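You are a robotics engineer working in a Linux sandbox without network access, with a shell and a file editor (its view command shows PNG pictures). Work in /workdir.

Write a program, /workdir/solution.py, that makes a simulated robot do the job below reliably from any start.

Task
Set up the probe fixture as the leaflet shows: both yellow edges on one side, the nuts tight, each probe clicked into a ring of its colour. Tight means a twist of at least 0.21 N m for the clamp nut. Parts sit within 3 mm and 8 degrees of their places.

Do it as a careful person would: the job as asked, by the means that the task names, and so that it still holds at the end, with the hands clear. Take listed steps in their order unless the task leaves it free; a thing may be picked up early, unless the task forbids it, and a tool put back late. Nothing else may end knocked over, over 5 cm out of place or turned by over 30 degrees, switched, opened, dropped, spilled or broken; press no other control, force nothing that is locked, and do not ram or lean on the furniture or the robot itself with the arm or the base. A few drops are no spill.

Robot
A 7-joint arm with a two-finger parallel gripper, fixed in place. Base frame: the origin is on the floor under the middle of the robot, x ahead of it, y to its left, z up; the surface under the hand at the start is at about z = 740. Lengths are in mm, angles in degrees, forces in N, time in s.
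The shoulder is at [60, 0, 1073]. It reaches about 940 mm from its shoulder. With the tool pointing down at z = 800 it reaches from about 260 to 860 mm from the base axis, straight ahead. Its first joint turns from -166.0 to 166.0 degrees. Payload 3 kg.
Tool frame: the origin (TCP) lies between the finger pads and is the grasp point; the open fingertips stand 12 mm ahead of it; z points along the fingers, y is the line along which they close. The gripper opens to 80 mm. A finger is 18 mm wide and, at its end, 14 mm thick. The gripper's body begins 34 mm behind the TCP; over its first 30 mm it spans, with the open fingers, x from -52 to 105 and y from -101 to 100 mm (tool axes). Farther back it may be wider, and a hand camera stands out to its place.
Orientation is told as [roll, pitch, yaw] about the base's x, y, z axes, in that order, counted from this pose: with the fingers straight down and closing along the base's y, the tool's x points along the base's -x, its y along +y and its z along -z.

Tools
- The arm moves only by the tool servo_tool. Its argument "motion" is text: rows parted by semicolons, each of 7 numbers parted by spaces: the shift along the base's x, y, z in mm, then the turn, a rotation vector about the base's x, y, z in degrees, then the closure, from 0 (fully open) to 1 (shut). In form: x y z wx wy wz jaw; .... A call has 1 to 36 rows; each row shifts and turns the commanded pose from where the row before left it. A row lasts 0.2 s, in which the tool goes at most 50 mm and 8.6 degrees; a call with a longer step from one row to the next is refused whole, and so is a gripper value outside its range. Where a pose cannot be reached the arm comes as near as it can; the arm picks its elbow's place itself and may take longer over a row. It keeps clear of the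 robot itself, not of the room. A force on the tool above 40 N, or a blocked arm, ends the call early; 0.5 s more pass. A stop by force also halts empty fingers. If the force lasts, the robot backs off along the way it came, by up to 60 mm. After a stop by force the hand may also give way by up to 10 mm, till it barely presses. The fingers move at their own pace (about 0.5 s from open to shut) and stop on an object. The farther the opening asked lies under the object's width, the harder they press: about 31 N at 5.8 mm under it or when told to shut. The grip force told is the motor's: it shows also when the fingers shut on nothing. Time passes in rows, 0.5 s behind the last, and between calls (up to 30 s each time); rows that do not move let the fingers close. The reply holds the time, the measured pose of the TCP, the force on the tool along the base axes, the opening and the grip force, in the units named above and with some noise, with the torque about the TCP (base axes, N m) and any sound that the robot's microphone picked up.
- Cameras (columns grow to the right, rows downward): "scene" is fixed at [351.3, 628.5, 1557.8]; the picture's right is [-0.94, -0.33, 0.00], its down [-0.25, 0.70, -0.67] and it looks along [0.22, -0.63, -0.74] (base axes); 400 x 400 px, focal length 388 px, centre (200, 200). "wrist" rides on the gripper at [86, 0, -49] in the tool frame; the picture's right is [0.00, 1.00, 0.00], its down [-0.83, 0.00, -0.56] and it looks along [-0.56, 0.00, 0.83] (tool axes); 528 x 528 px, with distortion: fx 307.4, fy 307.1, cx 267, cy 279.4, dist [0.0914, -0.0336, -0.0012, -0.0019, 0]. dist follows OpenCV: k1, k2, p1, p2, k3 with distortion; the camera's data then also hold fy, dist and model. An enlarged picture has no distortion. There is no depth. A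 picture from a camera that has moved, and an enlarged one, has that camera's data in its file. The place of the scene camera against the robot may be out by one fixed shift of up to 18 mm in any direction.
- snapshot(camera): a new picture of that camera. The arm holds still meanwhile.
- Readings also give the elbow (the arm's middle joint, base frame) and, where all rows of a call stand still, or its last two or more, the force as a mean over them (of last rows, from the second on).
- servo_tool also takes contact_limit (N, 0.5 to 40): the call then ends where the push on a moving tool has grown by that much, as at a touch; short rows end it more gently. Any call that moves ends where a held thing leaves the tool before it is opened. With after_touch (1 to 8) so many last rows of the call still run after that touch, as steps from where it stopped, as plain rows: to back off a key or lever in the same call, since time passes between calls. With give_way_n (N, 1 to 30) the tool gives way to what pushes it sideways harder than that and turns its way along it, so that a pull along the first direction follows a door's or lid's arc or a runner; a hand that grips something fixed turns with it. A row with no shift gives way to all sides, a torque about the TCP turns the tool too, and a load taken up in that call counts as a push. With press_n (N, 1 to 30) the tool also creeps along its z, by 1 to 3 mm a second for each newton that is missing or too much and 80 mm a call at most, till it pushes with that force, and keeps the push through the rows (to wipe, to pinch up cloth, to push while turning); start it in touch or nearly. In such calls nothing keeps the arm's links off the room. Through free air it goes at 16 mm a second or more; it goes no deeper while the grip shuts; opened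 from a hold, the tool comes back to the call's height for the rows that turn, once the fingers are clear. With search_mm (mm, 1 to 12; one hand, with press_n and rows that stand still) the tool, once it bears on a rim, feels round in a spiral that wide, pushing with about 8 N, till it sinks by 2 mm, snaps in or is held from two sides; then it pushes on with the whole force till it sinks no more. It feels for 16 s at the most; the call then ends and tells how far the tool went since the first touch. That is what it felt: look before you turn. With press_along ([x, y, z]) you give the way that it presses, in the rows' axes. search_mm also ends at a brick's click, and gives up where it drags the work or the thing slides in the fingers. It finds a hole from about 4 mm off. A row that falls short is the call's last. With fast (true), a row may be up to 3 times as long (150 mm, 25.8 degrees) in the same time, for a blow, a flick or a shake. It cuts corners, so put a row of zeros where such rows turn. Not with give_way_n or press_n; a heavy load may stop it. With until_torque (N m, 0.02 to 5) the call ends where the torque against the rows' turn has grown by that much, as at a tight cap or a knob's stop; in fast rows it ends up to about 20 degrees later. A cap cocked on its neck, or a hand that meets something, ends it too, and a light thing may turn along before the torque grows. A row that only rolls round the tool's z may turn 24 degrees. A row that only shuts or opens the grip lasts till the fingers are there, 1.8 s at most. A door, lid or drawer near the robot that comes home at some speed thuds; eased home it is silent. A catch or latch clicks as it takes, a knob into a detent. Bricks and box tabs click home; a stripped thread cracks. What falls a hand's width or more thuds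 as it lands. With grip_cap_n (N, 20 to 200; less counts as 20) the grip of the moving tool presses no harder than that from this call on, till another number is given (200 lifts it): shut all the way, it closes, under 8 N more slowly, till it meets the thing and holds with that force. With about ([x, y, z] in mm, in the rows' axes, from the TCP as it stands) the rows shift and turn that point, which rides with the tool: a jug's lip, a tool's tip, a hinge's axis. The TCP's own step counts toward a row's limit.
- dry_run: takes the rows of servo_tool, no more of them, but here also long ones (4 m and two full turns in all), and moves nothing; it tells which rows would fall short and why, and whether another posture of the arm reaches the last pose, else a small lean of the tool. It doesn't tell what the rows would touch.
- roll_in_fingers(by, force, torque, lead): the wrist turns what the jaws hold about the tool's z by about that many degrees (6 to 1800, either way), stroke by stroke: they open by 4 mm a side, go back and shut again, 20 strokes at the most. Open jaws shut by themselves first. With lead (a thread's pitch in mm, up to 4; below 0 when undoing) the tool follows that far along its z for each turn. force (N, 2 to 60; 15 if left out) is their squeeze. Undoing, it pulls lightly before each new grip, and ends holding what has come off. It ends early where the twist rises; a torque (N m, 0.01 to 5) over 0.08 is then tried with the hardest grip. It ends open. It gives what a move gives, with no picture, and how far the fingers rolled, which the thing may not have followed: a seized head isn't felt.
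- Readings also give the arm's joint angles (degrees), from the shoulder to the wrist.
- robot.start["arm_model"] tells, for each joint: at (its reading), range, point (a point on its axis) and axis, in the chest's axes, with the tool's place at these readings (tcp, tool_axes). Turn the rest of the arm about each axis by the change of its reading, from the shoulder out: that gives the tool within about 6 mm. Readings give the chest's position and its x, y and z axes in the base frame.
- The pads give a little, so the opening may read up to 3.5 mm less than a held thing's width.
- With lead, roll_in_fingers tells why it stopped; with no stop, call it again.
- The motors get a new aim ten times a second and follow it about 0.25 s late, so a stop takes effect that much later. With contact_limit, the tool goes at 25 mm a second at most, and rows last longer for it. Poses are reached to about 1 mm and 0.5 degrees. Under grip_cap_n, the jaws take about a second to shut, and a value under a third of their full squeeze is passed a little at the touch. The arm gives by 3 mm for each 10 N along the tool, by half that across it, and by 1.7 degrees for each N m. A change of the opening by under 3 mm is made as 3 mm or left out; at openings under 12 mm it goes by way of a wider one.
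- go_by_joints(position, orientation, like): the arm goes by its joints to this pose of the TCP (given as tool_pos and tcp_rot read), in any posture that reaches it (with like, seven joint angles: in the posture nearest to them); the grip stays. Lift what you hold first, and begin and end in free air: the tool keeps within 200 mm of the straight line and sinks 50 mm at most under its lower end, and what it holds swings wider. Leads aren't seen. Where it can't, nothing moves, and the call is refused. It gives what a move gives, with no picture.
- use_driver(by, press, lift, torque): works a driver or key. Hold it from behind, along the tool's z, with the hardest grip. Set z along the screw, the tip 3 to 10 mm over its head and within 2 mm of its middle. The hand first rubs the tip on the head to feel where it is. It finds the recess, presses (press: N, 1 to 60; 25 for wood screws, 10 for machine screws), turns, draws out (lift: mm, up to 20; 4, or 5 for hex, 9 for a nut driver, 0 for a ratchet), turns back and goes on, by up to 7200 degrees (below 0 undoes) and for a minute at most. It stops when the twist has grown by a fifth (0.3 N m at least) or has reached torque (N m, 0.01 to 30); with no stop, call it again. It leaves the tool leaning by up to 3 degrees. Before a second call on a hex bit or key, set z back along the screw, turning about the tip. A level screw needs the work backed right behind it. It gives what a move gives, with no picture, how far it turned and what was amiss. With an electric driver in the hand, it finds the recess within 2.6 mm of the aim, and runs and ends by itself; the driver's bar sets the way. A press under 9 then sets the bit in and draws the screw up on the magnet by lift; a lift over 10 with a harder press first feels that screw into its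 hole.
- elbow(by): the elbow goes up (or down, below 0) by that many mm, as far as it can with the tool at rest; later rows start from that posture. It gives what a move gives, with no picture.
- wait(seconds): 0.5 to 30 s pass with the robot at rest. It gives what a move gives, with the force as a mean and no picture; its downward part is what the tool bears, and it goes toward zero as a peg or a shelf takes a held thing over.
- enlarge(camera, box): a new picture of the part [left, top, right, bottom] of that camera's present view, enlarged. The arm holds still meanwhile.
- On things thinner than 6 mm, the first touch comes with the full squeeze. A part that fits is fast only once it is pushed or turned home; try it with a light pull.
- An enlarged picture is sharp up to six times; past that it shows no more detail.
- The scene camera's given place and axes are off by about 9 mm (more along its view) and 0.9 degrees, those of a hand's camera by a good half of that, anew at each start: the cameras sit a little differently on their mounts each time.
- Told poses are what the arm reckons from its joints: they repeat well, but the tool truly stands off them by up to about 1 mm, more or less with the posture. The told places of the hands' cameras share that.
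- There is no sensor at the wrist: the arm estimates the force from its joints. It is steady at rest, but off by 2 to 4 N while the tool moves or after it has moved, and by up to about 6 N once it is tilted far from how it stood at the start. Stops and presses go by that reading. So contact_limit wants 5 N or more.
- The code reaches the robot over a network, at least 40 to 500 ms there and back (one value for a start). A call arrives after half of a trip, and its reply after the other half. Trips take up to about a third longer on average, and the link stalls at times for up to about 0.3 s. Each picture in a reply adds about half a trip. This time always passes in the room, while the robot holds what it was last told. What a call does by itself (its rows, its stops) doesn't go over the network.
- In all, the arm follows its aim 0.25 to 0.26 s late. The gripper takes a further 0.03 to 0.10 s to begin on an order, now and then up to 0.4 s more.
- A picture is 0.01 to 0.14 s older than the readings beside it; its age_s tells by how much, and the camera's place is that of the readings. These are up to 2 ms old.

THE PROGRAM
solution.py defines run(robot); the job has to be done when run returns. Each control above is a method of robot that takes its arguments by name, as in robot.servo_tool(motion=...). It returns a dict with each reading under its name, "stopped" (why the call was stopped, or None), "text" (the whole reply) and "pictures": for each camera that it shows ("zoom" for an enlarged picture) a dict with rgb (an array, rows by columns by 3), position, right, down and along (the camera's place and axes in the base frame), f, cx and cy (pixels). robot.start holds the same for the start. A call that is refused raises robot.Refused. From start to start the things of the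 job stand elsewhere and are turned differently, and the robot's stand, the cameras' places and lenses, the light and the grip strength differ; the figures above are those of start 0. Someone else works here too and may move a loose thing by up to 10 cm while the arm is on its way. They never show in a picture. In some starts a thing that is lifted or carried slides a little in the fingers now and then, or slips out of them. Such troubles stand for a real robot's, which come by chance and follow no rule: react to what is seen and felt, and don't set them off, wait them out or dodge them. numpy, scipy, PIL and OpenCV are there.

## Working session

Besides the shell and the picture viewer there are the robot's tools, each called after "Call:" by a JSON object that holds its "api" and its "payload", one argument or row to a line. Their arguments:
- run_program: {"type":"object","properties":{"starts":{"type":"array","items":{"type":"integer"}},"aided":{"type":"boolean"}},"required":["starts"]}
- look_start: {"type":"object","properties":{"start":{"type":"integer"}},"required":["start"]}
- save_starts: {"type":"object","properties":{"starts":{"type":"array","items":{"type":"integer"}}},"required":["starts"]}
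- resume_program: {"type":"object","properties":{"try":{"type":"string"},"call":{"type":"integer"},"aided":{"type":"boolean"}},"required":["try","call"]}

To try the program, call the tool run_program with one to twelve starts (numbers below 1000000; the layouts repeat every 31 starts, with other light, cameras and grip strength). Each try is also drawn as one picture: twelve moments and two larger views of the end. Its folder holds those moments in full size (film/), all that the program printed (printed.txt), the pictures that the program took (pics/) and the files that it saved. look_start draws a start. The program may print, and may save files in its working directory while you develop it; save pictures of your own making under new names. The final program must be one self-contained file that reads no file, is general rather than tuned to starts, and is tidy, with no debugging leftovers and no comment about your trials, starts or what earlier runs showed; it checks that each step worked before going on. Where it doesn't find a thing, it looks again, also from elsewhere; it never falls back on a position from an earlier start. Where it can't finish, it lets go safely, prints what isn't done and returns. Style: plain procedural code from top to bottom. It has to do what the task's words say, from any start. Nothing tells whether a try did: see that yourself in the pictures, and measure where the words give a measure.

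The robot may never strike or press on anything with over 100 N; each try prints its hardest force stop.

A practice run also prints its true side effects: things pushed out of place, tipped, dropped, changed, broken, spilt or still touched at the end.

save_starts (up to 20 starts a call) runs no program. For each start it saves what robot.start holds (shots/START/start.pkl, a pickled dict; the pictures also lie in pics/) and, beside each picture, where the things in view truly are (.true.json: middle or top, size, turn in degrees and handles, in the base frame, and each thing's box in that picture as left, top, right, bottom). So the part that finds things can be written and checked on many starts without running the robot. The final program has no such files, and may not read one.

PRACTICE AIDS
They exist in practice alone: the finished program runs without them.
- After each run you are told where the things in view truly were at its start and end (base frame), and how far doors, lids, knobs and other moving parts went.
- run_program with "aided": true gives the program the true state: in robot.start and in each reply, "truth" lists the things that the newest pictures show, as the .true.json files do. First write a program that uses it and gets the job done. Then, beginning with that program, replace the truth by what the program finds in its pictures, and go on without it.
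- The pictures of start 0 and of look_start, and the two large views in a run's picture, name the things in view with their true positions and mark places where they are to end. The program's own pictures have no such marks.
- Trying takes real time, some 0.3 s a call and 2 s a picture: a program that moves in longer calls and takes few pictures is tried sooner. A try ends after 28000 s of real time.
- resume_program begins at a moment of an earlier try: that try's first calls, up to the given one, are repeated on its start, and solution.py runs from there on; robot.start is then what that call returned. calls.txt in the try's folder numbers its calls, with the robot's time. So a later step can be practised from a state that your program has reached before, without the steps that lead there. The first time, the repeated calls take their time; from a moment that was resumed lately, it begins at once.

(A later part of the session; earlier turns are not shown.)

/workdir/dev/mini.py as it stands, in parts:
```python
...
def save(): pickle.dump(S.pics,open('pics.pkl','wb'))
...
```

View /workdir/runs/053_start548/film.png

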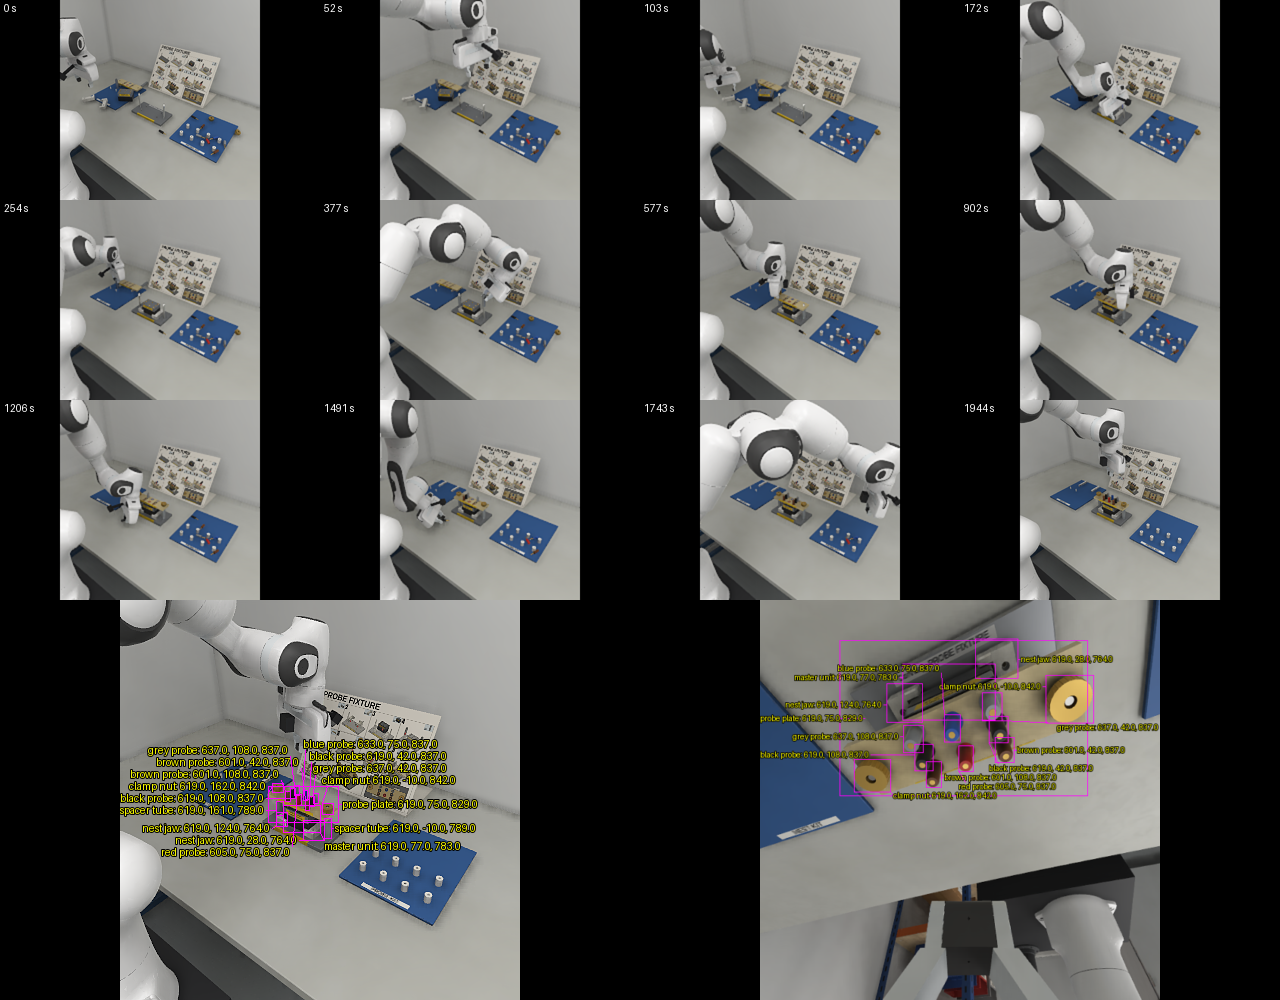

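Call:
{"api": "run_program", "payload": {
  "starts": [621,624,625,627,628,630,631,633,634,636,637,639]
}}

```text
start 621: the program ran to its end; ended at 1749 s after 826 calls; force stops 0; side effects: none; picture: runs/054_start621/film.png
truly, at the start (base frame, mm): nest jaw middle [607.0, 303.0, 758.0], turned 147.0 degrees; spacer tube middle [696.0, 345.0, 783.0], turned 2.0 degrees; nest jaw middle [510.0, 224.0, 756.0], turned -62.0 degrees; spacer tube middle [514.0, 411.0, 748.0], turned -127.0 degrees; master unit middle [618.0, 103.0, 775.0], turned -94.0 degrees; probe plate middle [755.0, 235.0, 765.0], turned -90.0 degrees; clamp nut middle [793.0, -403.0, 756.0], turned 146.0 degrees; clamp nut middle [736.0, -295.0, 756.0], turned -11.0 degrees; brown probe middle [541.0, -410.0, 754.0], turned 77.0 degrees; black probe middle [606.0, -331.0, 754.0], turned -65.0 degrees; grey probe middle [643.0, -433.0, 754.0], turned 62.0 degrees; brown probe middle [598.0, -434.0, 754.0], turned -4.0 degrees; black probe middle [769.0, -481.0, 754.0], turned 57.0 degrees; grey probe middle [545.0, -338.0, 754.0], turned 12.0 degrees; red probe middle [576.0, -337.0, 754.0], turned -159.0 degrees; blue probe middle [661.0, -487.0, 754.0], turned -54.0 degrees
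truly, at the end (base frame, mm): nest jaw middle [619.0, -122.0, 764.0], turned -90.0 degrees; spacer tube middle [619.0, 12.0, 789.0], turned 137.0 degrees; nest jaw middle [619.0, -27.0, 764.0], turned 90.0 degrees; spacer tube middle [619.0, -161.0, 789.0], turned -128.0 degrees; master unit middle [619.0, -74.0, 783.0], turned 90.0 degrees; probe plate middle [619.0, -75.0, 829.0], turned -90.0 degrees; clamp nut middle [619.0, 11.0, 842.0], turned -44.0 degrees; clamp nut middle [619.0, -161.0, 842.0], turned 66.0 degrees; brown probe middle [600.0, -108.0, 837.0], turned -166.0 degrees; black probe middle [618.0, -108.0, 837.0], turned -165.0 degrees; grey probe middle [637.0, -42.0, 837.0], turned 1.0 degrees; brown probe middle [601.0, -42.0, 837.0], turned -135.0 degrees; black probe middle [619.0, -42.0, 837.0], turned -135.0 degrees; grey probe middle [636.0, -108.0, 837.0], turned -15.0 degrees; red probe middle [605.0, -75.0, 837.0], turned -15.0 degrees; blue probe middle [633.0, -75.0, 837.0], turned 15.0 degrees

start 624: the program ran to its end; ended at 1771 s after 725 calls; force stops 0; side effects: none; picture: runs/054_start624/film.png
truly, at the start (base frame, mm): nest jaw middle [110.0, 774.0, 758.0], turned -46.0 degrees; spacer tube middle [204.0, 852.0, 783.0], turned -119.0 degrees; nest jaw middle [159.0, 727.0, 758.0], turned -40.0 degrees; spacer tube middle [357.0, 721.0, 775.0], turned 46.0 degrees; master unit middle [268.0, 674.0, 777.0], turned -70.0 degrees; probe plate middle [286.0, 847.0, 765.0], turned -43.0 degrees; clamp nut middle [787.0, 400.0, 756.0], turned 74.0 degrees; clamp nut middle [674.0, 444.0, 756.0], turned -151.0 degrees; brown probe middle [660.0, 355.0, 754.0], turned 17.0 degrees; black probe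 middle [451.0, 375.0, 746.0], turned 121.0 degrees; grey probe middle [622.0, 310.0, 754.0], turned 86.0 degrees; brown probe middle [638.0, 210.0, 754.0], turned 13.0 degrees; black probe middle [754.0, 279.0, 754.0], turned 30.0 degrees; grey probe middle [619.0, 246.0, 754.0], turned 139.0 degrees; red probe middle [659.0, 269.0, 754.0], turned 64.0 degrees; blue probe middle [699.0, 312.0, 754.0], turned 87.0 degrees
truly, at the end (base frame, mm): nest jaw middle [454.0, 493.0, 764.0], turned -45.0 degrees; spacer tube middle [360.0, 588.0, 789.0], turned 20.0 degrees; nest jaw middle [387.0, 560.0, 764.0], turned 135.0 degrees; spacer tube middle [482.0, 466.0, 789.0], turned -74.0 degrees; master unit middle [421.0, 527.0, 783.0], turned -45.0 degrees; probe plate middle [420.0, 527.0, 829.0], turned -45.0 degrees; clamp nut middle [360.0, 587.0, 842.0], turned 168.0 degrees; clamp nut middle [481.0, 466.0, 842.0], turned 99.0 degrees; brown probe middle [384.0, 538.0, 837.0], turned -75.0 degrees; black probe middle [443.0, 504.0, 837.0], turned -62.0 degrees; grey probe middle [456.0, 516.0, 837.0], turned 16.0 degrees; brown probe middle [431.0, 491.0, 837.0], turned -119.0 degrees; black probe middle [397.0, 550.0, 837.0], turned -74.0 degrees; grey probe middle [409.0, 563.0, 837.0], turned -30.0 degrees; red probe middle [410.0, 517.0, 837.0], turned -75.0 degrees; blue probe middle [430.0, 537.0, 837.0], turned -14.0 degrees

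start 625: the program ran to its end; ended at 1771 s after 820 calls; force stops 0; side effects: none; picture: runs/054_start625/film.png
truly, at the start (base frame, mm): nest jaw middle [476.0, 245.0, 750.0], turned -14.0 degrees; spacer tube middle [698.0, 324.0, 783.0], turned 111.0 degrees; nest jaw middle [596.0, 256.0, 758.0], turned 11.0 degrees; spacer tube middle [779.0, 105.0, 775.0], turned 74.0 degrees; master unit middle [617.0, 146.0, 777.0], turned 144.0 degrees; probe plate middle [755.0, 235.0, 765.0], turned -90.0 degrees; clamp nut middle [686.0, -268.0, 756.0], turned 26.0 degrees; clamp nut middle [764.0, -447.0, 756.0], turned 34.0 degrees; brown probe middle [580.0, -370.0, 754.0], turned 83.0 degrees; grey probe middle [559.0, -423.0, 754.0], turned 15.0 degrees; brown probe middle [605.0, -444.0, 754.0], turned -28.0 degrees; black probe middle [791.0, -250.0, 746.0], turned -76.0 degrees; grey probe middle [661.0, -483.0, 754.0], turned 87.0 degrees; red probe middle [658.0, -359.0, 754.0], turned -40.0 degrees; blue probe middle [666.0, -421.0, 754.0], turned 88.0 degrees
truly, at the end (base frame, mm): nest jaw middle [620.0, -122.0, 764.0], turned -90.0 degrees; spacer tube middle [619.0, 11.0, 789.0], turned 158.0 degrees; nest jaw middle [620.0, -27.0, 764.0], turned 90.0 degrees; spacer tube middle [620.0, -161.0, 789.0], turned 22.0 degrees; master unit middle [620.0, -75.0, 783.0], turned 90.0 degrees; probe plate middle [619.0, -74.0, 829.0], turned -90.0 degrees; clamp nut middle [620.0, -160.0, 842.0], turned -33.0 degrees; clamp nut middle [619.0, 12.0, 842.0], turned 159.0 degrees; brown probe middle [602.0, -41.0, 837.0], turned -165.0 degrees; black probe middle [620.0, -41.0, 837.0], turned 165.0 degrees; grey probe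 middle [637.0, -107.0, 837.0], turned 109.0 degrees; brown probe middle [601.0, -107.0, 837.0], turned -165.0 degrees; black probe middle [619.0, -107.0, 837.0], turned 6.0 degrees; grey probe middle [638.0, -41.0, 837.0], turned 0.0 degrees; red probe middle [605.0, -74.0, 837.0], turned -10.0 degrees; blue probe middle [633.0, -74.0, 837.0], turned 15.0 degrees

start 627: the program ran to its end; ended at 2072 s after 908 calls; force stops 0; side effects: none; picture: runs/054_start627/film.png
truly, at the start (base frame, mm): nest jaw middle [534.0, 334.0, 758.0], turned 74.0 degrees; spacer tube middle [638.0, 451.0, 748.0], turned -4.0 degrees; nest jaw middle [504.0, 242.0, 755.0], turned 30.0 degrees; spacer tube middle [693.0, 204.0, 783.0], turned 175.0 degrees; master unit middle [615.0, 213.0, 777.0], turned -2.0 degrees; probe plate middle [755.0, 285.0, 765.0], turned -90.0 degrees; clamp nut middle [693.0, -272.0, 756.0], turned -79.0 degrees; clamp nut middle [783.0, -353.0, 756.0], turned -82.0 degrees; brown probe middle [610.0, -413.0, 754.0], turned 51.0 degrees; black probe middle [481.0, -198.0, 746.0], turned 12.0 degrees; grey probe middle [604.0, -300.0, 754.0], turned -10.0 degrees; brown probe middle [650.0, -429.0, 754.0], turned 109.0 degrees; black probe middle [593.0, -448.0, 754.0], turned 61.0 degrees; grey probe middle [570.0, -346.0, 754.0], turned 73.0 degrees; red probe middle [542.0, -364.0, 754.0], turned 98.0 degrees; blue probe middle [607.0, -362.0, 754.0], turned -30.0 degrees
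truly, at the end (base frame, mm): nest jaw middle [619.0, 23.0, 764.0], turned 90.0 degrees; spacer tube middle [619.0, -110.0, 789.0], turned -112.0 degrees; nest jaw middle [619.0, -72.0, 764.0], turned -90.0 degrees; spacer tube middle [618.0, 62.0, 789.0], turned -171.0 degrees; master unit middle [619.0, -24.0, 783.0], turned 90.0 degrees; probe plate middle [619.0, -25.0, 829.0], turned -90.0 degrees; clamp nut middle [619.0, -111.0, 842.0], turned -68.0 degrees; clamp nut middle [619.0, 61.0, 842.0], turned 7.0 degrees; brown probe middle [601.0, -58.0, 837.0], turned 15.0 degrees; black probe middle [619.0, -58.0, 837.0], turned -149.0 degrees; grey probe middle [636.0, 8.0, 837.0], turned 0.0 degrees; brown probe middle [601.0, 8.0, 837.0], turned -120.0 degrees; black probe middle [618.0, 8.0, 837.0], turned -135.0 degrees; grey probe middle [637.0, -58.0, 837.0], turned -45.0 degrees; red probe middle [605.0, -25.0, 837.0], turned -73.0 degrees; blue probe middle [633.0, -25.0, 837.0], turned -14.0 degrees

start 628: the program ran to its end; ended at 1916 s after 771 calls; force stops 0; side effects: none; picture: runs/054_start628/film.png
truly, at the start (base frame, mm): nest jaw middle [490.0, 258.0, 750.0], turned -172.0 degrees; spacer tube middle [523.0, 395.0, 783.0], turned -135.0 degrees; nest jaw middle [591.0, 318.0, 758.0], turned -1.0 degrees; spacer tube middle [671.0, 329.0, 783.0], turned -134.0 degrees; master unit middle [624.0, 175.0, 777.0], turned 100.0 degrees; probe plate middle [755.0, 285.0, 765.0], turned -90.0 degrees; clamp nut middle [790.0, -322.0, 756.0], turned 128.0 degrees; clamp nut middle [675.0, -250.0, 756.0], turned 54.0 degrees; brown probe middle [582.0, -290.0, 754.0], turned 11.0 degrees; black probe middle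 [497.0, -219.0, 746.0], turned -135.0 degrees; grey probe middle [611.0, -311.0, 754.0], turned 77.0 degrees; brown probe middle [550.0, -377.0, 754.0], turned -8.0 degrees; black probe middle [676.0, -354.0, 754.0], turned -11.0 degrees; grey probe middle [553.0, -413.0, 754.0], turned -42.0 degrees; red probe middle [660.0, -405.0, 754.0], turned 77.0 degrees; blue probe middle [666.0, -292.0, 754.0], turned 45.0 degrees
truly, at the end (base frame, mm): nest jaw middle [619.0, 23.0, 764.0], turned 90.0 degrees; spacer tube middle [620.0, -111.0, 789.0], turned 113.0 degrees; nest jaw middle [619.0, -73.0, 764.0], turned -89.0 degrees; spacer tube middle [619.0, 62.0, 789.0], turned -129.0 degrees; master unit middle [619.0, -25.0, 783.0], turned -90.0 degrees; probe plate middle [618.0, -24.0, 829.0], turned -90.0 degrees; clamp nut middle [619.0, 61.0, 842.0], turned 25.0 degrees; clamp nut middle [619.0, -111.0, 842.0], turned 57.0 degrees; brown probe middle [600.0, 9.0, 837.0], turned -120.0 degrees; black probe middle [618.0, 9.0, 837.0], turned -167.0 degrees; grey probe middle [636.0, 9.0, 837.0], turned 0.0 degrees; brown probe middle [601.0, -57.0, 837.0], turned -136.0 degrees; black probe middle [619.0, -57.0, 837.0], turned -135.0 degrees; grey probe middle [637.0, -57.0, 837.0], turned -15.0 degrees; red probe middle [605.0, -24.0, 837.0], turned 17.0 degrees; blue probe middle [633.0, -24.0, 837.0], turned 15.0 degrees

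start 630: the program ran to its end; ended at 1637 s after 747 calls; force stops 0; side effects: none; picture: runs/054_start630/film.png
truly, at the start (base frame, mm): nest jaw middle [197.0, 581.0, 755.0], turned -151.0 degrees; spacer tube middle [395.0, 638.0, 783.0], turned 64.0 degrees; nest jaw middle [273.0, 621.0, 758.0], turned -42.0 degrees; spacer tube middle [229.0, 744.0, 775.0], turned 64.0 degrees; master unit middle [402.0, 540.0, 774.0], turned 48.0 degrees; probe plate middle [403.0, 735.0, 765.0], turned -45.0 degrees; clamp nut middle [695.0, 249.0, 756.0], turned 145.0 degrees; clamp nut middle [841.0, 206.0, 756.0], turned -9.0 degrees; brown probe middle [765.0, 126.0, 754.0], turned 122.0 degrees; black probe middle [553.0, 228.0, 746.0], turned 145.0 degrees; grey probe middle [785.0, 230.0, 754.0], turned 28.0 degrees; brown probe middle [754.0, 210.0, 754.0], turned -6.0 degrees; black probe middle [774.0, 370.0, 754.0], turned 0.0 degrees; grey probe middle [725.0, 220.0, 754.0], turned -135.0 degrees; red probe middle [814.0, 170.0, 754.0], turned 93.0 degrees; blue probe middle [757.0, 76.0, 754.0], turned 37.0 degrees
truly, at the end (base frame, mm): nest jaw middle [560.0, 386.0, 764.0], turned -45.0 degrees; spacer tube middle [587.0, 359.0, 789.0], turned -117.0 degrees; nest jaw middle [492.0, 454.0, 764.0], turned 135.0 degrees; spacer tube middle [466.0, 482.0, 789.0], turned 109.0 degrees; master unit middle [526.0, 420.0, 783.0], turned 135.0 degrees; probe plate middle [527.0, 420.0, 829.0], turned -46.0 degrees; clamp nut middle [466.0, 481.0, 842.0], turned 149.0 degrees; clamp nut middle [587.0, 359.0, 842.0], turned 35.0 degrees; brown probe middle [537.0, 384.0, 837.0], turned -90.0 degrees; black probe middle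 [504.0, 444.0, 837.0], turned -150.0 degrees; grey probe middle [563.0, 409.0, 837.0], turned -28.0 degrees; brown probe middle [491.0, 431.0, 837.0], turned -120.0 degrees; black probe middle [550.0, 397.0, 837.0], turned -120.0 degrees; grey probe middle [517.0, 456.0, 837.0], turned -1.0 degrees; red probe middle [517.0, 410.0, 837.0], turned -120.0 degrees; blue probe middle [537.0, 430.0, 837.0], turned -6.0 degrees

start 631: the program ran to its end; ended at 1631 s after 715 calls; force stops 1, the hardest at 40 N; side effects: none; picture: runs/054_start631/film.png
truly, at the start (base frame, mm): nest jaw middle [532.0, 417.0, 758.0], turned 83.0 degrees; spacer tube middle [686.0, 419.0, 783.0], turned -35.0 degrees; nest jaw middle [507.0, 322.0, 756.0], turned -169.0 degrees; spacer tube middle [750.0, 464.0, 775.0], turned -149.0 degrees; master unit middle [615.0, 263.0, 777.0], turned -2.0 degrees; probe plate middle [755.0, 335.0, 765.0], turned -90.0 degrees; clamp nut middle [779.0, -391.0, 756.0], turned 179.0 degrees; clamp nut middle [776.0, -288.0, 756.0], turned -122.0 degrees; brown probe middle [670.0, -309.0, 754.0], turned -67.0 degrees; black probe middle [529.0, -168.0, 754.0], turned 143.0 degrees; grey probe middle [680.0, -251.0, 754.0], turned 38.0 degrees; brown probe middle [623.0, -277.0, 754.0], turned -72.0 degrees; black probe middle [728.0, -259.0, 754.0], turned 7.0 degrees; grey probe middle [578.0, -284.0, 754.0], turned 48.0 degrees; red probe middle [551.0, -331.0, 754.0], turned 8.0 degrees; blue probe middle [578.0, -234.0, 754.0], turned -69.0 degrees
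truly, at the end (base frame, mm): nest jaw middle [620.0, 73.0, 764.0], turned 90.0 degrees; spacer tube middle [620.0, 112.0, 789.0], turned -94.0 degrees; nest jaw middle [620.0, -22.0, 764.0], turned -90.0 degrees; spacer tube middle [620.0, -61.0, 789.0], turned -89.0 degrees; master unit middle [620.0, 25.0, 783.0], turned -90.0 degrees; probe plate middle [620.0, 26.0, 829.0], turned -90.0 degrees; clamp nut middle [620.0, 111.0, 842.0], turned -107.0 degrees; clamp nut middle [620.0, -61.0, 842.0], turned 27.0 degrees; brown probe middle [602.0, -7.0, 837.0], turned -149.0 degrees; black probe middle [620.0, -7.0, 837.0], turned -147.0 degrees; grey probe middle [638.0, 59.0, 837.0], turned -29.0 degrees; brown probe middle [602.0, 59.0, 837.0], turned -121.0 degrees; black probe middle [620.0, 59.0, 837.0], turned -149.0 degrees; grey probe middle [638.0, -7.0, 837.0], turned -15.0 degrees; red probe middle [606.0, 26.0, 837.0], turned 16.0 degrees; blue probe middle [634.0, 26.0, 837.0], turned 71.0 degrees

start 633: the program ran to its end; ended at 1818 s after 832 calls; force stops 0; side effects: none; picture: runs/054_start633/film.png
truly, at the start (base frame, mm): nest jaw middle [534.0, 486.0, 758.0], turned 106.0 degrees; spacer tube middle [701.0, 460.0, 783.0], turned -145.0 degrees; nest jaw middle [492.0, 402.0, 754.0], turned 157.0 degrees; spacer tube middle [670.0, 550.0, 783.0], turned -67.0 degrees; master unit middle [658.0, 331.0, 777.0], turned -21.0 degrees; probe plate middle [755.0, 435.0, 765.0], turned -90.0 degrees; clamp nut middle [822.0, -227.0, 753.0], turned -78.0 degrees; clamp nut middle [716.0, -57.0, 752.0], turned -130.0 degrees; brown probe middle [675.0, -285.0, 754.0], turned 70.0 degrees; black probe middle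 [603.0, -62.0, 754.0], turned 21.0 degrees; grey probe middle [656.0, -240.0, 754.0], turned -31.0 degrees; brown probe middle [543.0, -220.0, 754.0], turned 5.0 degrees; black probe middle [797.0, -175.0, 754.0], turned 72.0 degrees; grey probe middle [558.0, -153.0, 754.0], turned -34.0 degrees; red probe middle [596.0, -217.0, 754.0], turned -45.0 degrees; blue probe middle [592.0, -252.0, 754.0], turned 49.0 degrees
truly, at the end (base frame, mm): nest jaw middle [620.0, 173.0, 764.0], turned 89.0 degrees; spacer tube middle [618.0, 39.0, 789.0], turned -101.0 degrees; nest jaw middle [619.0, 77.0, 764.0], turned -90.0 degrees; spacer tube middle [619.0, 211.0, 789.0], turned -121.0 degrees; master unit middle [619.0, 125.0, 783.0], turned -91.0 degrees; probe plate middle [618.0, 126.0, 829.0], turned -91.0 degrees; clamp nut middle [618.0, 39.0, 842.0], turned 128.0 degrees; clamp nut middle [619.0, 211.0, 842.0], turned 99.0 degrees; brown probe middle [601.0, 159.0, 837.0], turned 180.0 degrees; black probe middle [618.0, 93.0, 837.0], turned -152.0 degrees; grey probe middle [637.0, 158.0, 837.0], turned -71.0 degrees; brown probe middle [600.0, 93.0, 837.0], turned -120.0 degrees; black probe middle [618.0, 159.0, 837.0], turned -120.0 degrees; grey probe middle [636.0, 92.0, 837.0], turned 0.0 degrees; red probe middle [604.0, 126.0, 837.0], turned 4.0 degrees; blue probe middle [632.0, 125.0, 837.0], turned 15.0 degrees

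start 634: the program ran to its end; ended at 1763 s after 703 calls; force stops 1, the hardest at 40 N; side effects: none; picture: runs/054_start634/film.png
truly, at the start (base frame, mm): nest jaw middle [474.0, 452.0, 750.0], turned 45.0 degrees; spacer tube middle [649.0, 565.0, 775.0], turned 173.0 degrees; nest jaw middle [580.0, 474.0, 758.0], turned -15.0 degrees; spacer tube middle [681.0, 513.0, 783.0], turned 41.0 degrees; master unit middle [668.0, 411.0, 777.0], turned 1.0 degrees; probe plate middle [755.0, 435.0, 765.0], turned -90.0 degrees; clamp nut middle [779.0, -215.0, 756.0], turned 42.0 degrees; clamp nut middle [797.0, -106.0, 756.0], turned 172.0 degrees; brown probe middle [674.0, -283.0, 754.0], turned 27.0 degrees; black probe middle [443.0, -30.0, 746.0], turned -53.0 degrees; grey probe middle [672.0, -151.0, 754.0], turned 80.0 degrees; brown probe middle [545.0, -183.0, 754.0], turned 23.0 degrees; black probe middle [770.0, -314.0, 748.0], turned -83.0 degrees; grey probe middle [603.0, -218.0, 754.0], turned 19.0 degrees; red probe middle [652.0, -210.0, 754.0], turned -40.0 degrees; blue probe middle [575.0, -136.0, 754.0], turned 86.0 degrees
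truly, at the end (base frame, mm): nest jaw middle [619.0, 77.0, 764.0], turned -90.0 degrees; spacer tube middle [619.0, 40.0, 789.0], turned 158.0 degrees; nest jaw middle [619.0, 173.0, 764.0], turned 90.0 degrees; spacer tube middle [619.0, 211.0, 789.0], turned -4.0 degrees; master unit middle [619.0, 125.0, 783.0], turned -90.0 degrees; probe plate middle [619.0, 125.0, 829.0], turned -90.0 degrees; clamp nut middle [619.0, 211.0, 842.0], turned 53.0 degrees; clamp nut middle [619.0, 39.0, 842.0], turned -81.0 degrees; brown probe middle [601.0, 92.0, 837.0], turned -121.0 degrees; black probe middle [619.0, 92.0, 837.0], turned -151.0 degrees; grey probe middle [637.0, 158.0, 837.0], turned -45.0 degrees; brown probe middle [601.0, 158.0, 837.0], turned -149.0 degrees; black probe middle [619.0, 158.0, 837.0], turned -149.0 degrees; grey probe middle [637.0, 92.0, 837.0], turned -29.0 degrees; red probe middle [605.0, 125.0, 837.0], turned 12.0 degrees; blue probe middle [633.0, 125.0, 837.0], turned -14.0 degrees

start 636: the program ran to its end; ended at 1944 s after 750 calls; force stops 0; side effects: none; picture: runs/054_start636/film.png
truly, at the start (base frame, mm): nest jaw middle [473.0, 235.0, 750.0], turned 18.0 degrees; spacer tube middle [667.0, 262.0, 783.0], turned -77.0 degrees; nest jaw middle [593.0, 258.0, 758.0], turned 0.0 degrees; spacer tube middle [569.0, 349.0, 783.0], turned 13.0 degrees; master unit middle [617.0, 160.0, 777.0], turned -2.0 degrees; probe plate middle [757.0, 233.0, 765.0], turned -90.0 degrees; clamp nut middle [678.0, -452.0, 756.0], turned 57.0 degrees; clamp nut middle [774.0, -450.0, 756.0], turned -144.0 degrees; brown probe middle [583.0, -457.0, 754.0], turned 61.0 degrees; black probe middle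 [562.0, -211.0, 746.0], turned 96.0 degrees; grey probe middle [673.0, -368.0, 754.0], turned 5.0 degrees; brown probe middle [646.0, -337.0, 754.0], turned 31.0 degrees; black probe middle [682.0, -539.0, 746.0], turned 93.0 degrees; grey probe middle [608.0, -421.0, 754.0], turned -21.0 degrees; red probe middle [543.0, -475.0, 754.0], turned -38.0 degrees; blue probe middle [544.0, -403.0, 754.0], turned 102.0 degrees
truly, at the end (base frame, mm): nest jaw middle [620.0, -27.0, 764.0], turned 90.0 degrees; spacer tube middle [619.0, -161.0, 789.0], turned -95.0 degrees; nest jaw middle [620.0, -122.0, 764.0], turned -90.0 degrees; spacer tube middle [619.0, 11.0, 789.0], turned 163.0 degrees; master unit middle [620.0, -75.0, 783.0], turned 90.0 degrees; probe plate middle [619.0, -74.0, 829.0], turned -89.0 degrees; clamp nut middle [619.0, 11.0, 842.0], turned 12.0 degrees; clamp nut middle [620.0, -161.0, 842.0], turned -124.0 degrees; brown probe middle [601.0, -41.0, 837.0], turned -163.0 degrees; black probe middle [620.0, -107.0, 837.0], turned 75.0 degrees; grey probe middle [638.0, -107.0, 837.0], turned -60.0 degrees; brown probe middle [602.0, -107.0, 837.0], turned -149.0 degrees; black probe middle [619.0, -41.0, 837.0], turned -15.0 degrees; grey probe middle [637.0, -41.0, 837.0], turned 94.0 degrees; red probe middle [605.0, -75.0, 837.0], turned 16.0 degrees; blue probe middle [633.0, -74.0, 837.0], turned 15.0 degrees

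start 637: the program ran to its end; ended at 1670 s after 748 calls; force stops 2, the hardest at 40 N; side effects: none; picture: runs/054_start637/film.png
truly, at the start (base frame, mm): nest jaw middle [541.0, 472.0, 758.0], turned -154.0 degrees; spacer tube middle [660.0, 367.0, 783.0], turned -157.0 degrees; nest jaw middle [528.0, 378.0, 758.0], turned 107.0 degrees; spacer tube middle [681.0, 450.0, 783.0], turned -39.0 degrees; master unit middle [660.0, 235.0, 774.0], turned -7.0 degrees; probe plate middle [763.0, 375.0, 765.0], turned -90.0 degrees; clamp nut middle [808.0, -238.0, 748.0], turned -151.0 degrees; clamp nut middle [742.0, -230.0, 756.0], turned 57.0 degrees; brown probe middle [645.0, -192.0, 754.0], turned 13.0 degrees; black probe middle [579.0, -79.0, 746.0], turned 146.0 degrees; grey probe middle [596.0, -310.0, 754.0], turned 74.0 degrees; brown probe middle [617.0, -249.0, 754.0], turned -67.0 degrees; black probe middle [774.0, -122.0, 754.0], turned -60.0 degrees; grey probe middle [596.0, -187.0, 754.0], turned 26.0 degrees; red probe middle [539.0, -272.0, 754.0], turned -17.0 degrees; blue probe middle [564.0, -190.0, 754.0], turned -89.0 degrees
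truly, at the end (base frame, mm): nest jaw middle [619.0, 27.0, 764.0], turned -90.0 degrees; spacer tube middle [619.0, 161.0, 789.0], turned -22.0 degrees; nest jaw middle [620.0, 122.0, 764.0], turned 90.0 degrees; spacer tube middle [618.0, -12.0, 789.0], turned 97.0 degrees; master unit middle [620.0, 74.0, 783.0], turned -90.0 degrees; probe plate middle [619.0, 74.0, 829.0], turned -90.0 degrees; clamp nut middle [619.0, -11.0, 842.0], turned -47.0 degrees; clamp nut middle [620.0, 161.0, 842.0], turned 146.0 degrees; brown probe middle [601.0, 107.0, 837.0], turned -121.0 degrees; black probe middle [618.0, 41.0, 837.0], turned -44.0 degrees; grey probe middle [636.0, 41.0, 837.0], turned 21.0 degrees; brown probe middle [601.0, 41.0, 837.0], turned 167.0 degrees; black probe middle [619.0, 107.0, 837.0], turned -150.0 degrees; grey probe middle [637.0, 107.0, 837.0], turned 15.0 degrees; red probe middle [605.0, 74.0, 837.0], turned 14.0 degrees; blue probe middle [633.0, 74.0, 837.0], turned -31.0 degrees

start 639: the program ran to its end; ended at 1742 s after 745 calls; force stops 0; side effects: none; picture: runs/054_start639/film.png
truly, at the start (base frame, mm): nest jaw middle [51.0, 705.0, 754.0], turned -116.0 degrees; spacer tube middle [249.0, 765.0, 783.0], turned -124.0 degrees; nest jaw middle [174.0, 691.0, 758.0], turned 13.0 degrees; spacer tube middle [89.0, 788.0, 783.0], turned -112.0 degrees; master unit middle [293.0, 665.0, 776.0], turned -53.0 degrees; probe plate middle [280.0, 847.0, 765.0], turned -42.0 degrees; clamp nut middle [762.0, 305.0, 756.0], turned 177.0 degrees; clamp nut middle [787.0, 360.0, 756.0], turned -124.0 degrees; brown probe middle [672.0, 349.0, 754.0], turned 114.0 degrees; black probe middle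 [454.0, 337.0, 746.0], turned 92.0 degrees; grey probe middle [696.0, 269.0, 754.0], turned 130.0 degrees; brown probe middle [687.0, 229.0, 754.0], turned -147.0 degrees; black probe middle [653.0, 380.0, 754.0], turned 131.0 degrees; grey probe middle [644.0, 249.0, 754.0], turned 126.0 degrees; red probe middle [642.0, 313.0, 754.0], turned -8.0 degrees; blue probe middle [594.0, 249.0, 754.0], turned 162.0 degrees
truly, at the end (base frame, mm): nest jaw middle [455.0, 493.0, 764.0], turned -45.0 degrees; spacer tube middle [359.0, 587.0, 789.0], turned 41.0 degrees; nest jaw middle [387.0, 561.0, 764.0], turned 136.0 degrees; spacer tube middle [481.0, 466.0, 789.0], turned 159.0 degrees; master unit middle [421.0, 528.0, 783.0], turned 135.0 degrees; probe plate middle [421.0, 527.0, 829.0], turned -45.0 degrees; clamp nut middle [359.0, 587.0, 842.0], turned 103.0 degrees; clamp nut middle [481.0, 466.0, 842.0], turned -42.0 degrees; brown probe middle [431.0, 491.0, 837.0], turned -105.0 degrees; black probe middle [397.0, 550.0, 837.0], turned -88.0 degrees; grey probe middle [410.0, 563.0, 837.0], turned 38.0 degrees; brown probe middle [385.0, 537.0, 837.0], turned -105.0 degrees; black probe middle [444.0, 504.0, 837.0], turned -90.0 degrees; grey probe middle [457.0, 516.0, 837.0], turned 2.0 degrees; red probe middle [411.0, 517.0, 837.0], turned -150.0 degrees; blue probe middle [431.0, 537.0, 837.0], turned -14.0 degrees
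```

Call:
{"api": "run_program", "payload": {
  "starts": [640,642,643,645,646,648,649]
}}

```text
start 640: the program ran to its end; ended at 1722 s after 731 calls; force stops 0; side effects: none; picture: runs/055_start640/film.png
truly, at the start (base frame, mm): nest jaw middle [473.0, 407.0, 750.0], turned 68.0 degrees; spacer tube middle [627.0, 410.0, 783.0], turned -102.0 degrees; nest jaw middle [485.0, 297.0, 750.0], turned -145.0 degrees; spacer tube middle [635.0, 373.0, 783.0], turned -156.0 degrees; master unit middle [641.0, 277.0, 777.0], turned 119.0 degrees; probe plate middle [764.0, 381.0, 765.0], turned -90.0 degrees; clamp nut middle [749.0, -296.0, 756.0], turned 175.0 degrees; clamp nut middle [657.0, -156.0, 752.0], turned -63.0 degrees; brown probe middle [563.0, -274.0, 754.0], turned 30.0 degrees; black probe middle [592.0, -165.0, 754.0], turned 23.0 degrees; grey probe middle [675.0, -302.0, 754.0], turned 69.0 degrees; brown probe middle [588.0, -368.0, 754.0], turned -25.0 degrees; black probe middle [784.0, -333.0, 754.0], turned -77.0 degrees; grey probe middle [610.0, -284.0, 754.0], turned 39.0 degrees; red probe middle [558.0, -368.0, 754.0], turned -23.0 degrees; blue probe middle [563.0, -336.0, 754.0], turned 63.0 degrees
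truly, at the end (base frame, mm): nest jaw middle [620.0, -23.0, 764.0], turned -90.0 degrees; spacer tube middle [619.0, -61.0, 789.0], turned -102.0 degrees; nest jaw middle [620.0, 73.0, 764.0], turned 90.0 degrees; spacer tube middle [620.0, 111.0, 789.0], turned -172.0 degrees; master unit middle [619.0, 25.0, 783.0], turned 90.0 degrees; probe plate middle [620.0, 24.0, 829.0], turned -90.0 degrees; clamp nut middle [620.0, 111.0, 842.0], turned 134.0 degrees; clamp nut middle [619.0, -61.0, 842.0], turned -99.0 degrees; brown probe middle [601.0, -9.0, 837.0], turned -156.0 degrees; black probe middle [620.0, -9.0, 837.0], turned -149.0 degrees; grey probe middle [638.0, 57.0, 837.0], turned -14.0 degrees; brown probe middle [602.0, 57.0, 837.0], turned -120.0 degrees; black probe middle [620.0, 57.0, 837.0], turned -120.0 degrees; grey probe middle [637.0, -9.0, 837.0], turned -43.0 degrees; red probe middle [606.0, 25.0, 838.0], turned 7.0 degrees; blue probe middle [634.0, 24.0, 837.0], turned 17.0 degrees

start 642: the program ran to its end; ended at 1699 s after 764 calls; force stops 0; side effects: none; picture: runs/055_start642/film.png
truly, at the start (base frame, mm): nest jaw middle [111.0, 774.0, 758.0], turned -41.0 degrees; spacer tube middle [269.0, 793.0, 783.0], turned -124.0 degrees; nest jaw middle [137.0, 687.0, 758.0], turned 4.0 degrees; spacer tube middle [251.0, 737.0, 783.0], turned 36.0 degrees; master unit middle [301.0, 703.0, 777.0], turned 49.0 degrees; probe plate middle [311.0, 837.0, 765.0], turned -51.0 degrees; clamp nut middle [753.0, 462.0, 749.0], turned -32.0 degrees; clamp nut middle [786.0, 315.0, 756.0], turned -166.0 degrees; brown probe middle [633.0, 212.0, 754.0], turned 50.0 degrees; black probe middle [470.0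, 338.0, 746.0], turned 128.0 degrees; grey probe middle [704.0, 234.0, 754.0], turned 91.0 degrees; brown probe middle [648.0, 230.0, 754.0], turned 106.0 degrees; black probe middle [721.0, 437.0, 754.0], turned 62.0 degrees; grey probe middle [622.0, 299.0, 754.0], turned 96.0 degrees; red probe middle [701.0, 290.0, 754.0], turned 13.0 degrees; blue probe middle [561.0, 281.0, 754.0], turned 32.0 degrees
truly, at the end (base frame, mm): nest jaw middle [454.0, 493.0, 764.0], turned -45.0 degrees; spacer tube middle [360.0, 587.0, 789.0], turned -110.0 degrees; nest jaw middle [387.0, 561.0, 764.0], turned 135.0 degrees; spacer tube middle [482.0, 466.0, 789.0], turned -54.0 degrees; master unit middle [420.0, 527.0, 783.0], turned 135.0 degrees; probe plate middle [420.0, 527.0, 829.0], turned -45.0 degrees; clamp nut middle [481.0, 466.0, 842.0], turned -1.0 degrees; clamp nut middle [360.0, 587.0, 842.0], turned -119.0 degrees; brown probe middle [384.0, 538.0, 837.0], turned -105.0 degrees; black probe middle [396.0, 550.0, 837.0], turned 165.0 degrees; grey probe middle [409.0, 563.0, 837.0], turned 5.0 degrees; brown probe middle [430.0, 491.0, 837.0], turned -107.0 degrees; black probe middle [443.0, 504.0, 837.0], turned -106.0 degrees; grey probe middle [456.0, 516.0, 837.0], turned -15.0 degrees; red probe middle [410.0, 517.0, 837.0], turned -150.0 degrees; blue probe middle [430.0, 537.0, 837.0], turned -15.0 degrees

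start 643: the program ran to its end; ended at 2008 s after 746 calls; force stops 0; side effects: none; picture: runs/055_start643/film.png
truly, at the start (base frame, mm): nest jaw middle [490.0, 319.0, 755.0], turned 167.0 degrees; spacer tube middle [620.0, 382.0, 783.0], turned -19.0 degrees; nest jaw middle [570.0, 340.0, 758.0], turned -95.0 degrees; spacer tube middle [688.0, 335.0, 783.0], turned -24.0 degrees; master unit middle [637.0, 236.0, 777.0], turned -52.0 degrees; probe plate middle [740.0, 306.0, 765.0], turned -98.0 degrees; clamp nut middle [775.0, -254.0, 756.0], turned 74.0 degrees; clamp nut middle [784.0, -382.0, 756.0], turned 88.0 degrees; brown probe middle [629.0, -437.0, 754.0], turned 32.0 degrees; black probe middle [597.0, -209.0, 749.0], turned 158.0 degrees; grey probe middle [547.0, -335.0, 754.0], turned 93.0 degrees; brown probe middle [553.0, -288.0, 754.0], turned 0.0 degrees; black probe middle [709.0, -193.0, 746.0], turned 83.0 degrees; grey probe middle [557.0, -438.0, 754.0], turned -107.0 degrees; red probe middle [660.0, -299.0, 754.0], turned -28.0 degrees; blue probe middle [662.0, -402.0, 754.0], turned 25.0 degrees
truly, at the end (base frame, mm): nest jaw middle [620.0, 23.0, 764.0], turned 90.0 degrees; spacer tube middle [619.0, -111.0, 789.0], turned -155.0 degrees; nest jaw middle [620.0, -73.0, 764.0], turned -90.0 degrees; spacer tube middle [620.0, 61.0, 789.0], turned 35.0 degrees; master unit middle [620.0, -24.0, 783.0], turned -90.0 degrees; probe plate middle [619.0, -24.0, 829.0], turned -90.0 degrees; clamp nut middle [619.0, -111.0, 842.0], turned -91.0 degrees; clamp nut middle [620.0, 61.0, 842.0], turned 173.0 degrees; brown probe middle [601.0, -57.0, 837.0], turned -105.0 degrees; black probe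 middle [619.0, -57.0, 837.0], turned 166.0 degrees; grey probe middle [638.0, 9.0, 837.0], turned -74.0 degrees; brown probe middle [602.0, 9.0, 837.0], turned -150.0 degrees; black probe middle [620.0, 9.0, 837.0], turned -30.0 degrees; grey probe middle [637.0, -57.0, 837.0], turned -135.0 degrees; red probe middle [605.0, -24.0, 837.0], turned -15.0 degrees; blue probe middle [633.0, -24.0, 837.0], turned 15.0 degrees

start 645: the program ran to its end; ended at 1595 s after 653 calls; force stops 0; side effects: none; picture: runs/055_start645/film.png
truly, at the start (base frame, mm): nest jaw middle [480.0, 316.0, 750.0], turned 161.0 degrees; spacer tube middle [701.0, 335.0, 783.0], turned 27.0 degrees; nest jaw middle [589.0, 360.0, 758.0], turned -86.0 degrees; spacer tube middle [633.0, 319.0, 783.0], turned -95.0 degrees; master unit middle [664.0, 235.0, 777.0], turned 96.0 degrees; probe plate middle [763.0, 351.0, 765.0], turned -89.0 degrees; clamp nut middle [559.0, -393.0, 756.0], turned 112.0 degrees; clamp nut middle [797.0, -297.0, 756.0], turned -113.0 degrees; brown probe middle [612.0, -276.0, 754.0], turned 7.0 degrees; black probe middle [487.0, -117.0, 746.0], turned -140.0 degrees; grey probe middle [634.0, -369.0, 771.0], turned 90.0 degrees; brown probe middle [551.0, -348.0, 754.0], turned -24.0 degrees; black probe middle [606.0, -430.0, 746.0], turned -122.0 degrees; grey probe middle [636.0, -334.0, 754.0], turned -32.0 degrees; red probe middle [596.0, -342.0, 754.0], turned 65.0 degrees; blue probe middle [651.0, -280.0, 754.0], turned 5.0 degrees
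truly, at the end (base frame, mm): nest jaw middle [619.0, -23.0, 764.0], turned -90.0 degrees; spacer tube middle [619.0, 111.0, 789.0], turned -19.0 degrees; nest jaw middle [619.0, 73.0, 764.0], turned 90.0 degrees; spacer tube middle [619.0, -61.0, 789.0], turned -95.0 degrees; master unit middle [619.0, 25.0, 783.0], turned -91.0 degrees; probe plate middle [619.0, 25.0, 829.0], turned -90.0 degrees; clamp nut middle [619.0, 111.0, 842.0], turned -172.0 degrees; clamp nut middle [619.0, -61.0, 842.0], turned -125.0 degrees; brown probe middle [601.0, -8.0, 837.0], turned -120.0 degrees; black probe middle [619.0, -8.0, 837.0], turned 179.0 degrees; grey probe middle [637.0, -8.0, 837.0], turned -105.0 degrees; brown probe middle [601.0, 58.0, 837.0], turned -149.0 degrees; black probe middle [619.0, 58.0, 837.0], turned 90.0 degrees; grey probe middle [637.0, 58.0, 837.0], turned -30.0 degrees; red probe middle [605.0, 25.0, 837.0], turned 14.0 degrees; blue probe middle [633.0, 25.0, 837.0], turned 15.0 degrees

start 646: the program ran to its end; ended at 1753 s after 765 calls; force stops 0; side effects: none; picture: runs/055_start646/film.png
truly, at the start (base frame, mm): nest jaw middle [211.0, 555.0, 754.0], turned 4.0 degrees; spacer tube middle [222.0, 784.0, 748.0], turned -136.0 degrees; nest jaw middle [306.0, 613.0, 758.0], turned -49.0 degrees; spacer tube middle [145.0, 600.0, 748.0], turned -45.0 degrees; master unit middle [388.0, 588.0, 777.0], turned 28.0 degrees; probe plate middle [403.0, 735.0, 765.0], turned -45.0 degrees; clamp nut middle [774.0, 265.0, 756.0], turned -11.0 degrees; clamp nut middle [827.0, 359.0, 756.0], turned -149.0 degrees; brown probe middle [807.0, 214.0, 754.0], turned 59.0 degrees; black probe middle [615.0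, 199.0, 754.0], turned 67.0 degrees; grey probe middle [836.0, 160.0, 754.0], turned 150.0 degrees; brown probe middle [711.0, 170.0, 754.0], turned 114.0 degrees; black probe middle [846.0, 201.0, 754.0], turned 100.0 degrees; grey probe middle [762.0, 159.0, 754.0], turned 123.0 degrees; red probe middle [794.0, 137.0, 754.0], turned 55.0 degrees; blue probe middle [722.0, 136.0, 754.0], turned 58.0 degrees
truly, at the end (base frame, mm): nest jaw middle [560.0, 386.0, 764.0], turned -45.0 degrees; spacer tube middle [466.0, 482.0, 789.0], turned 158.0 degrees; nest jaw middle [493.0, 454.0, 764.0], turned 135.0 degrees; spacer tube middle [587.0, 360.0, 789.0], turned -83.0 degrees; master unit middle [527.0, 420.0, 783.0], turned 135.0 degrees; probe plate middle [526.0, 421.0, 829.0], turned -45.0 degrees; clamp nut middle [466.0, 481.0, 842.0], turned -68.0 degrees; clamp nut middle [587.0, 359.0, 842.0], turned -95.0 degrees; brown probe middle [490.0, 431.0, 837.0], turned -107.0 degrees; black probe middle [503.0, 444.0, 837.0], turned -49.0 degrees; grey probe middle [562.0, 410.0, 837.0], turned -29.0 degrees; brown probe middle [537.0, 385.0, 837.0], turned -76.0 degrees; black probe middle [549.0, 397.0, 837.0], turned -120.0 degrees; grey probe middle [515.0, 457.0, 837.0], turned 0.0 degrees; red probe middle [516.0, 411.0, 837.0], turned -150.0 degrees; blue probe middle [536.0, 431.0, 837.0], turned -55.0 degrees

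start 648: the program ran to its end; ended at 1826 s after 799 calls; force stops 1, the hardest at 40 N; side effects: none; picture: runs/055_start648/film.png
truly, at the start (base frame, mm): nest jaw middle [499.0, 314.0, 755.0], turned 97.0 degrees; spacer tube middle [605.0, 399.0, 748.0], turned -8.0 degrees; nest jaw middle [503.0, 211.0, 756.0], turned -118.0 degrees; spacer tube middle [685.0, 120.0, 783.0], turned 20.0 degrees; master unit middle [615.0, 163.0, 777.0], turned -2.0 degrees; probe plate middle [755.0, 235.0, 765.0], turned -90.0 degrees; clamp nut middle [681.0, -243.0, 753.0], turned 1.0 degrees; clamp nut middle [772.0, -513.0, 752.0], turned -111.0 degrees; brown probe middle [602.0, -416.0, 754.0], turned 87.0 degrees; black probe middle [422.0, -217.0, 746.0], turned 70.0 degrees; grey probe middle [553.0, -385.0, 754.0], turned 56.0 degrees; brown probe middle [622.0, -343.0, 754.0], turned -62.0 degrees; black probe middle [685.0, -341.0, 754.0], turned 10.0 degrees; grey probe middle [660.0, -409.0, 754.0], turned -1.0 degrees; red probe middle [457.0, -481.0, 746.0], turned -179.0 degrees; blue probe middle [675.0, -474.0, 754.0], turned 4.0 degrees
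truly, at the end (base frame, mm): nest jaw middle [619.0, -122.0, 764.0], turned -90.0 degrees; spacer tube middle [620.0, -160.0, 789.0], turned -82.0 degrees; nest jaw middle [619.0, -27.0, 764.0], turned 90.0 degrees; spacer tube middle [619.0, 11.0, 789.0], turned 6.0 degrees; master unit middle [619.0, -75.0, 783.0], turned -90.0 degrees; probe plate middle [620.0, -74.0, 829.0], turned -90.0 degrees; clamp nut middle [619.0, 12.0, 842.0], turned 104.0 degrees; clamp nut middle [620.0, -160.0, 842.0], turned -46.0 degrees; brown probe middle [602.0, -107.0, 837.0], turned -150.0 degrees; black probe middle [620.0, -41.0, 837.0], turned -147.0 degrees; grey probe middle [638.0, -41.0, 837.0], turned -29.0 degrees; brown probe middle [602.0, -41.0, 837.0], turned 163.0 degrees; black probe middle [620.0, -107.0, 837.0], turned -136.0 degrees; grey probe middle [638.0, -107.0, 837.0], turned -30.0 degrees; red probe middle [606.0, -74.0, 837.0], turned 2.0 degrees; blue probe middle [634.0, -74.0, 837.0], turned 14.0 degrees

start 649: the program ran to its end; ended at 1517 s after 677 calls; force stops 0; side effects: none; picture: runs/055_start649/film.png
truly, at the start (base frame, mm): nest jaw middle [141.0, 766.0, 758.0], turned -50.0 degrees; spacer tube middle [252.0, 755.0, 783.0], turned 128.0 degrees; nest jaw middle [104.0, 640.0, 750.0], turned 71.0 degrees; spacer tube middle [297.0, 767.0, 783.0], turned -47.0 degrees; master unit middle [329.0, 703.0, 777.0], turned 138.0 degrees; probe plate middle [321.0, 827.0, 765.0], turned -47.0 degrees; clamp nut middle [779.0, 349.0, 756.0], turned -159.0 degrees; clamp nut middle [714.0, 463.0, 756.0], turned -24.0 degrees; brown probe middle [684.0, 339.0, 754.0], turned 133.0 degrees; black probe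 middle [482.0, 341.0, 754.0], turned -179.0 degrees; grey probe middle [619.0, 151.0, 746.0], turned 70.0 degrees; brown probe middle [638.0, 255.0, 754.0], turned -174.0 degrees; black probe middle [833.0, 367.0, 754.0], turned 96.0 degrees; grey probe middle [576.0, 307.0, 771.0], turned 135.0 degrees; red probe middle [728.0, 292.0, 754.0], turned 33.0 degrees; blue probe middle [683.0, 274.0, 754.0], turned -176.0 degrees
truly, at the end (base frame, mm): nest jaw middle [388.0, 560.0, 764.0], turned 135.0 degrees; spacer tube middle [360.0, 587.0, 789.0], turned 38.0 degrees; nest jaw middle [455.0, 493.0, 764.0], turned -45.0 degrees; spacer tube middle [481.0, 466.0, 789.0], turned -114.0 degrees; master unit middle [421.0, 527.0, 783.0], turned 135.0 degrees; probe plate middle [422.0, 527.0, 829.0], turned -45.0 degrees; clamp nut middle [360.0, 588.0, 842.0], turned 43.0 degrees; clamp nut middle [481.0, 466.0, 842.0], turned -16.0 degrees; brown probe middle [386.0, 538.0, 837.0], turned -105.0 degrees; black probe middle [445.0, 503.0, 837.0], turned -77.0 degrees; grey probe middle [458.0, 516.0, 837.0], turned 2.0 degrees; brown probe middle [432.0, 491.0, 837.0], turned -76.0 degrees; black probe middle [398.0, 550.0, 837.0], turned -74.0 degrees; grey probe middle [411.0, 563.0, 837.0], turned 165.0 degrees; red probe middle [412.0, 517.0, 837.0], turned -150.0 degrees; blue probe middle [432.0, 537.0, 837.0], turned -15.0 degrees
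```

```bash
cd /workdir; cmp solution.py /tmp/final_v1.py && cmp solution.py runs/055_start649/solution.py && echo same; echo "printed bytes: $(cat runs/05[345]_*/printed.txt | wc -c)"; ls -d runs/05[345]_* | wc -l; cut -d' ' -f4- runs/05[345]_*/calls.txt | sort | uniq -c | sort -rn | head; for d in runs/05[345]_*; do grep -c roll_in $d/calls.txt; done | sort -n | uniq -c; python - <<'EOF'
import glob
from PIL import Image
ims=[]
for s in (640,643,646,649):
    f=sorted(glob.glob(f'/workdir/runs/055_start{s}/pics/*_zoom.png'),key=lambda p:int(p.split('/')[-1].split('_')[0]))
    ims.append(Image.open(f[-1]).resize((400,400)))
    ims.append(Image.open(sorted(glob.glob(f'/workdir/runs/055_start{s}/film/*.png'))[-1]).convert('RGB').resize((400,400)))
m=Image.new('RGB',(1600,800))
for i,im in enumerate(ims): m.paste(im,(400*(i//2),400*(i%2)))
m.save('/tmp/ends.png')
EOF
```

```text
same
printed bytes: 0
31
  14227 servo_tool
   4819 enlarge
   4311 dry_run
    248 roll_in_fingers
     76 go_by_joints
     31 8
```

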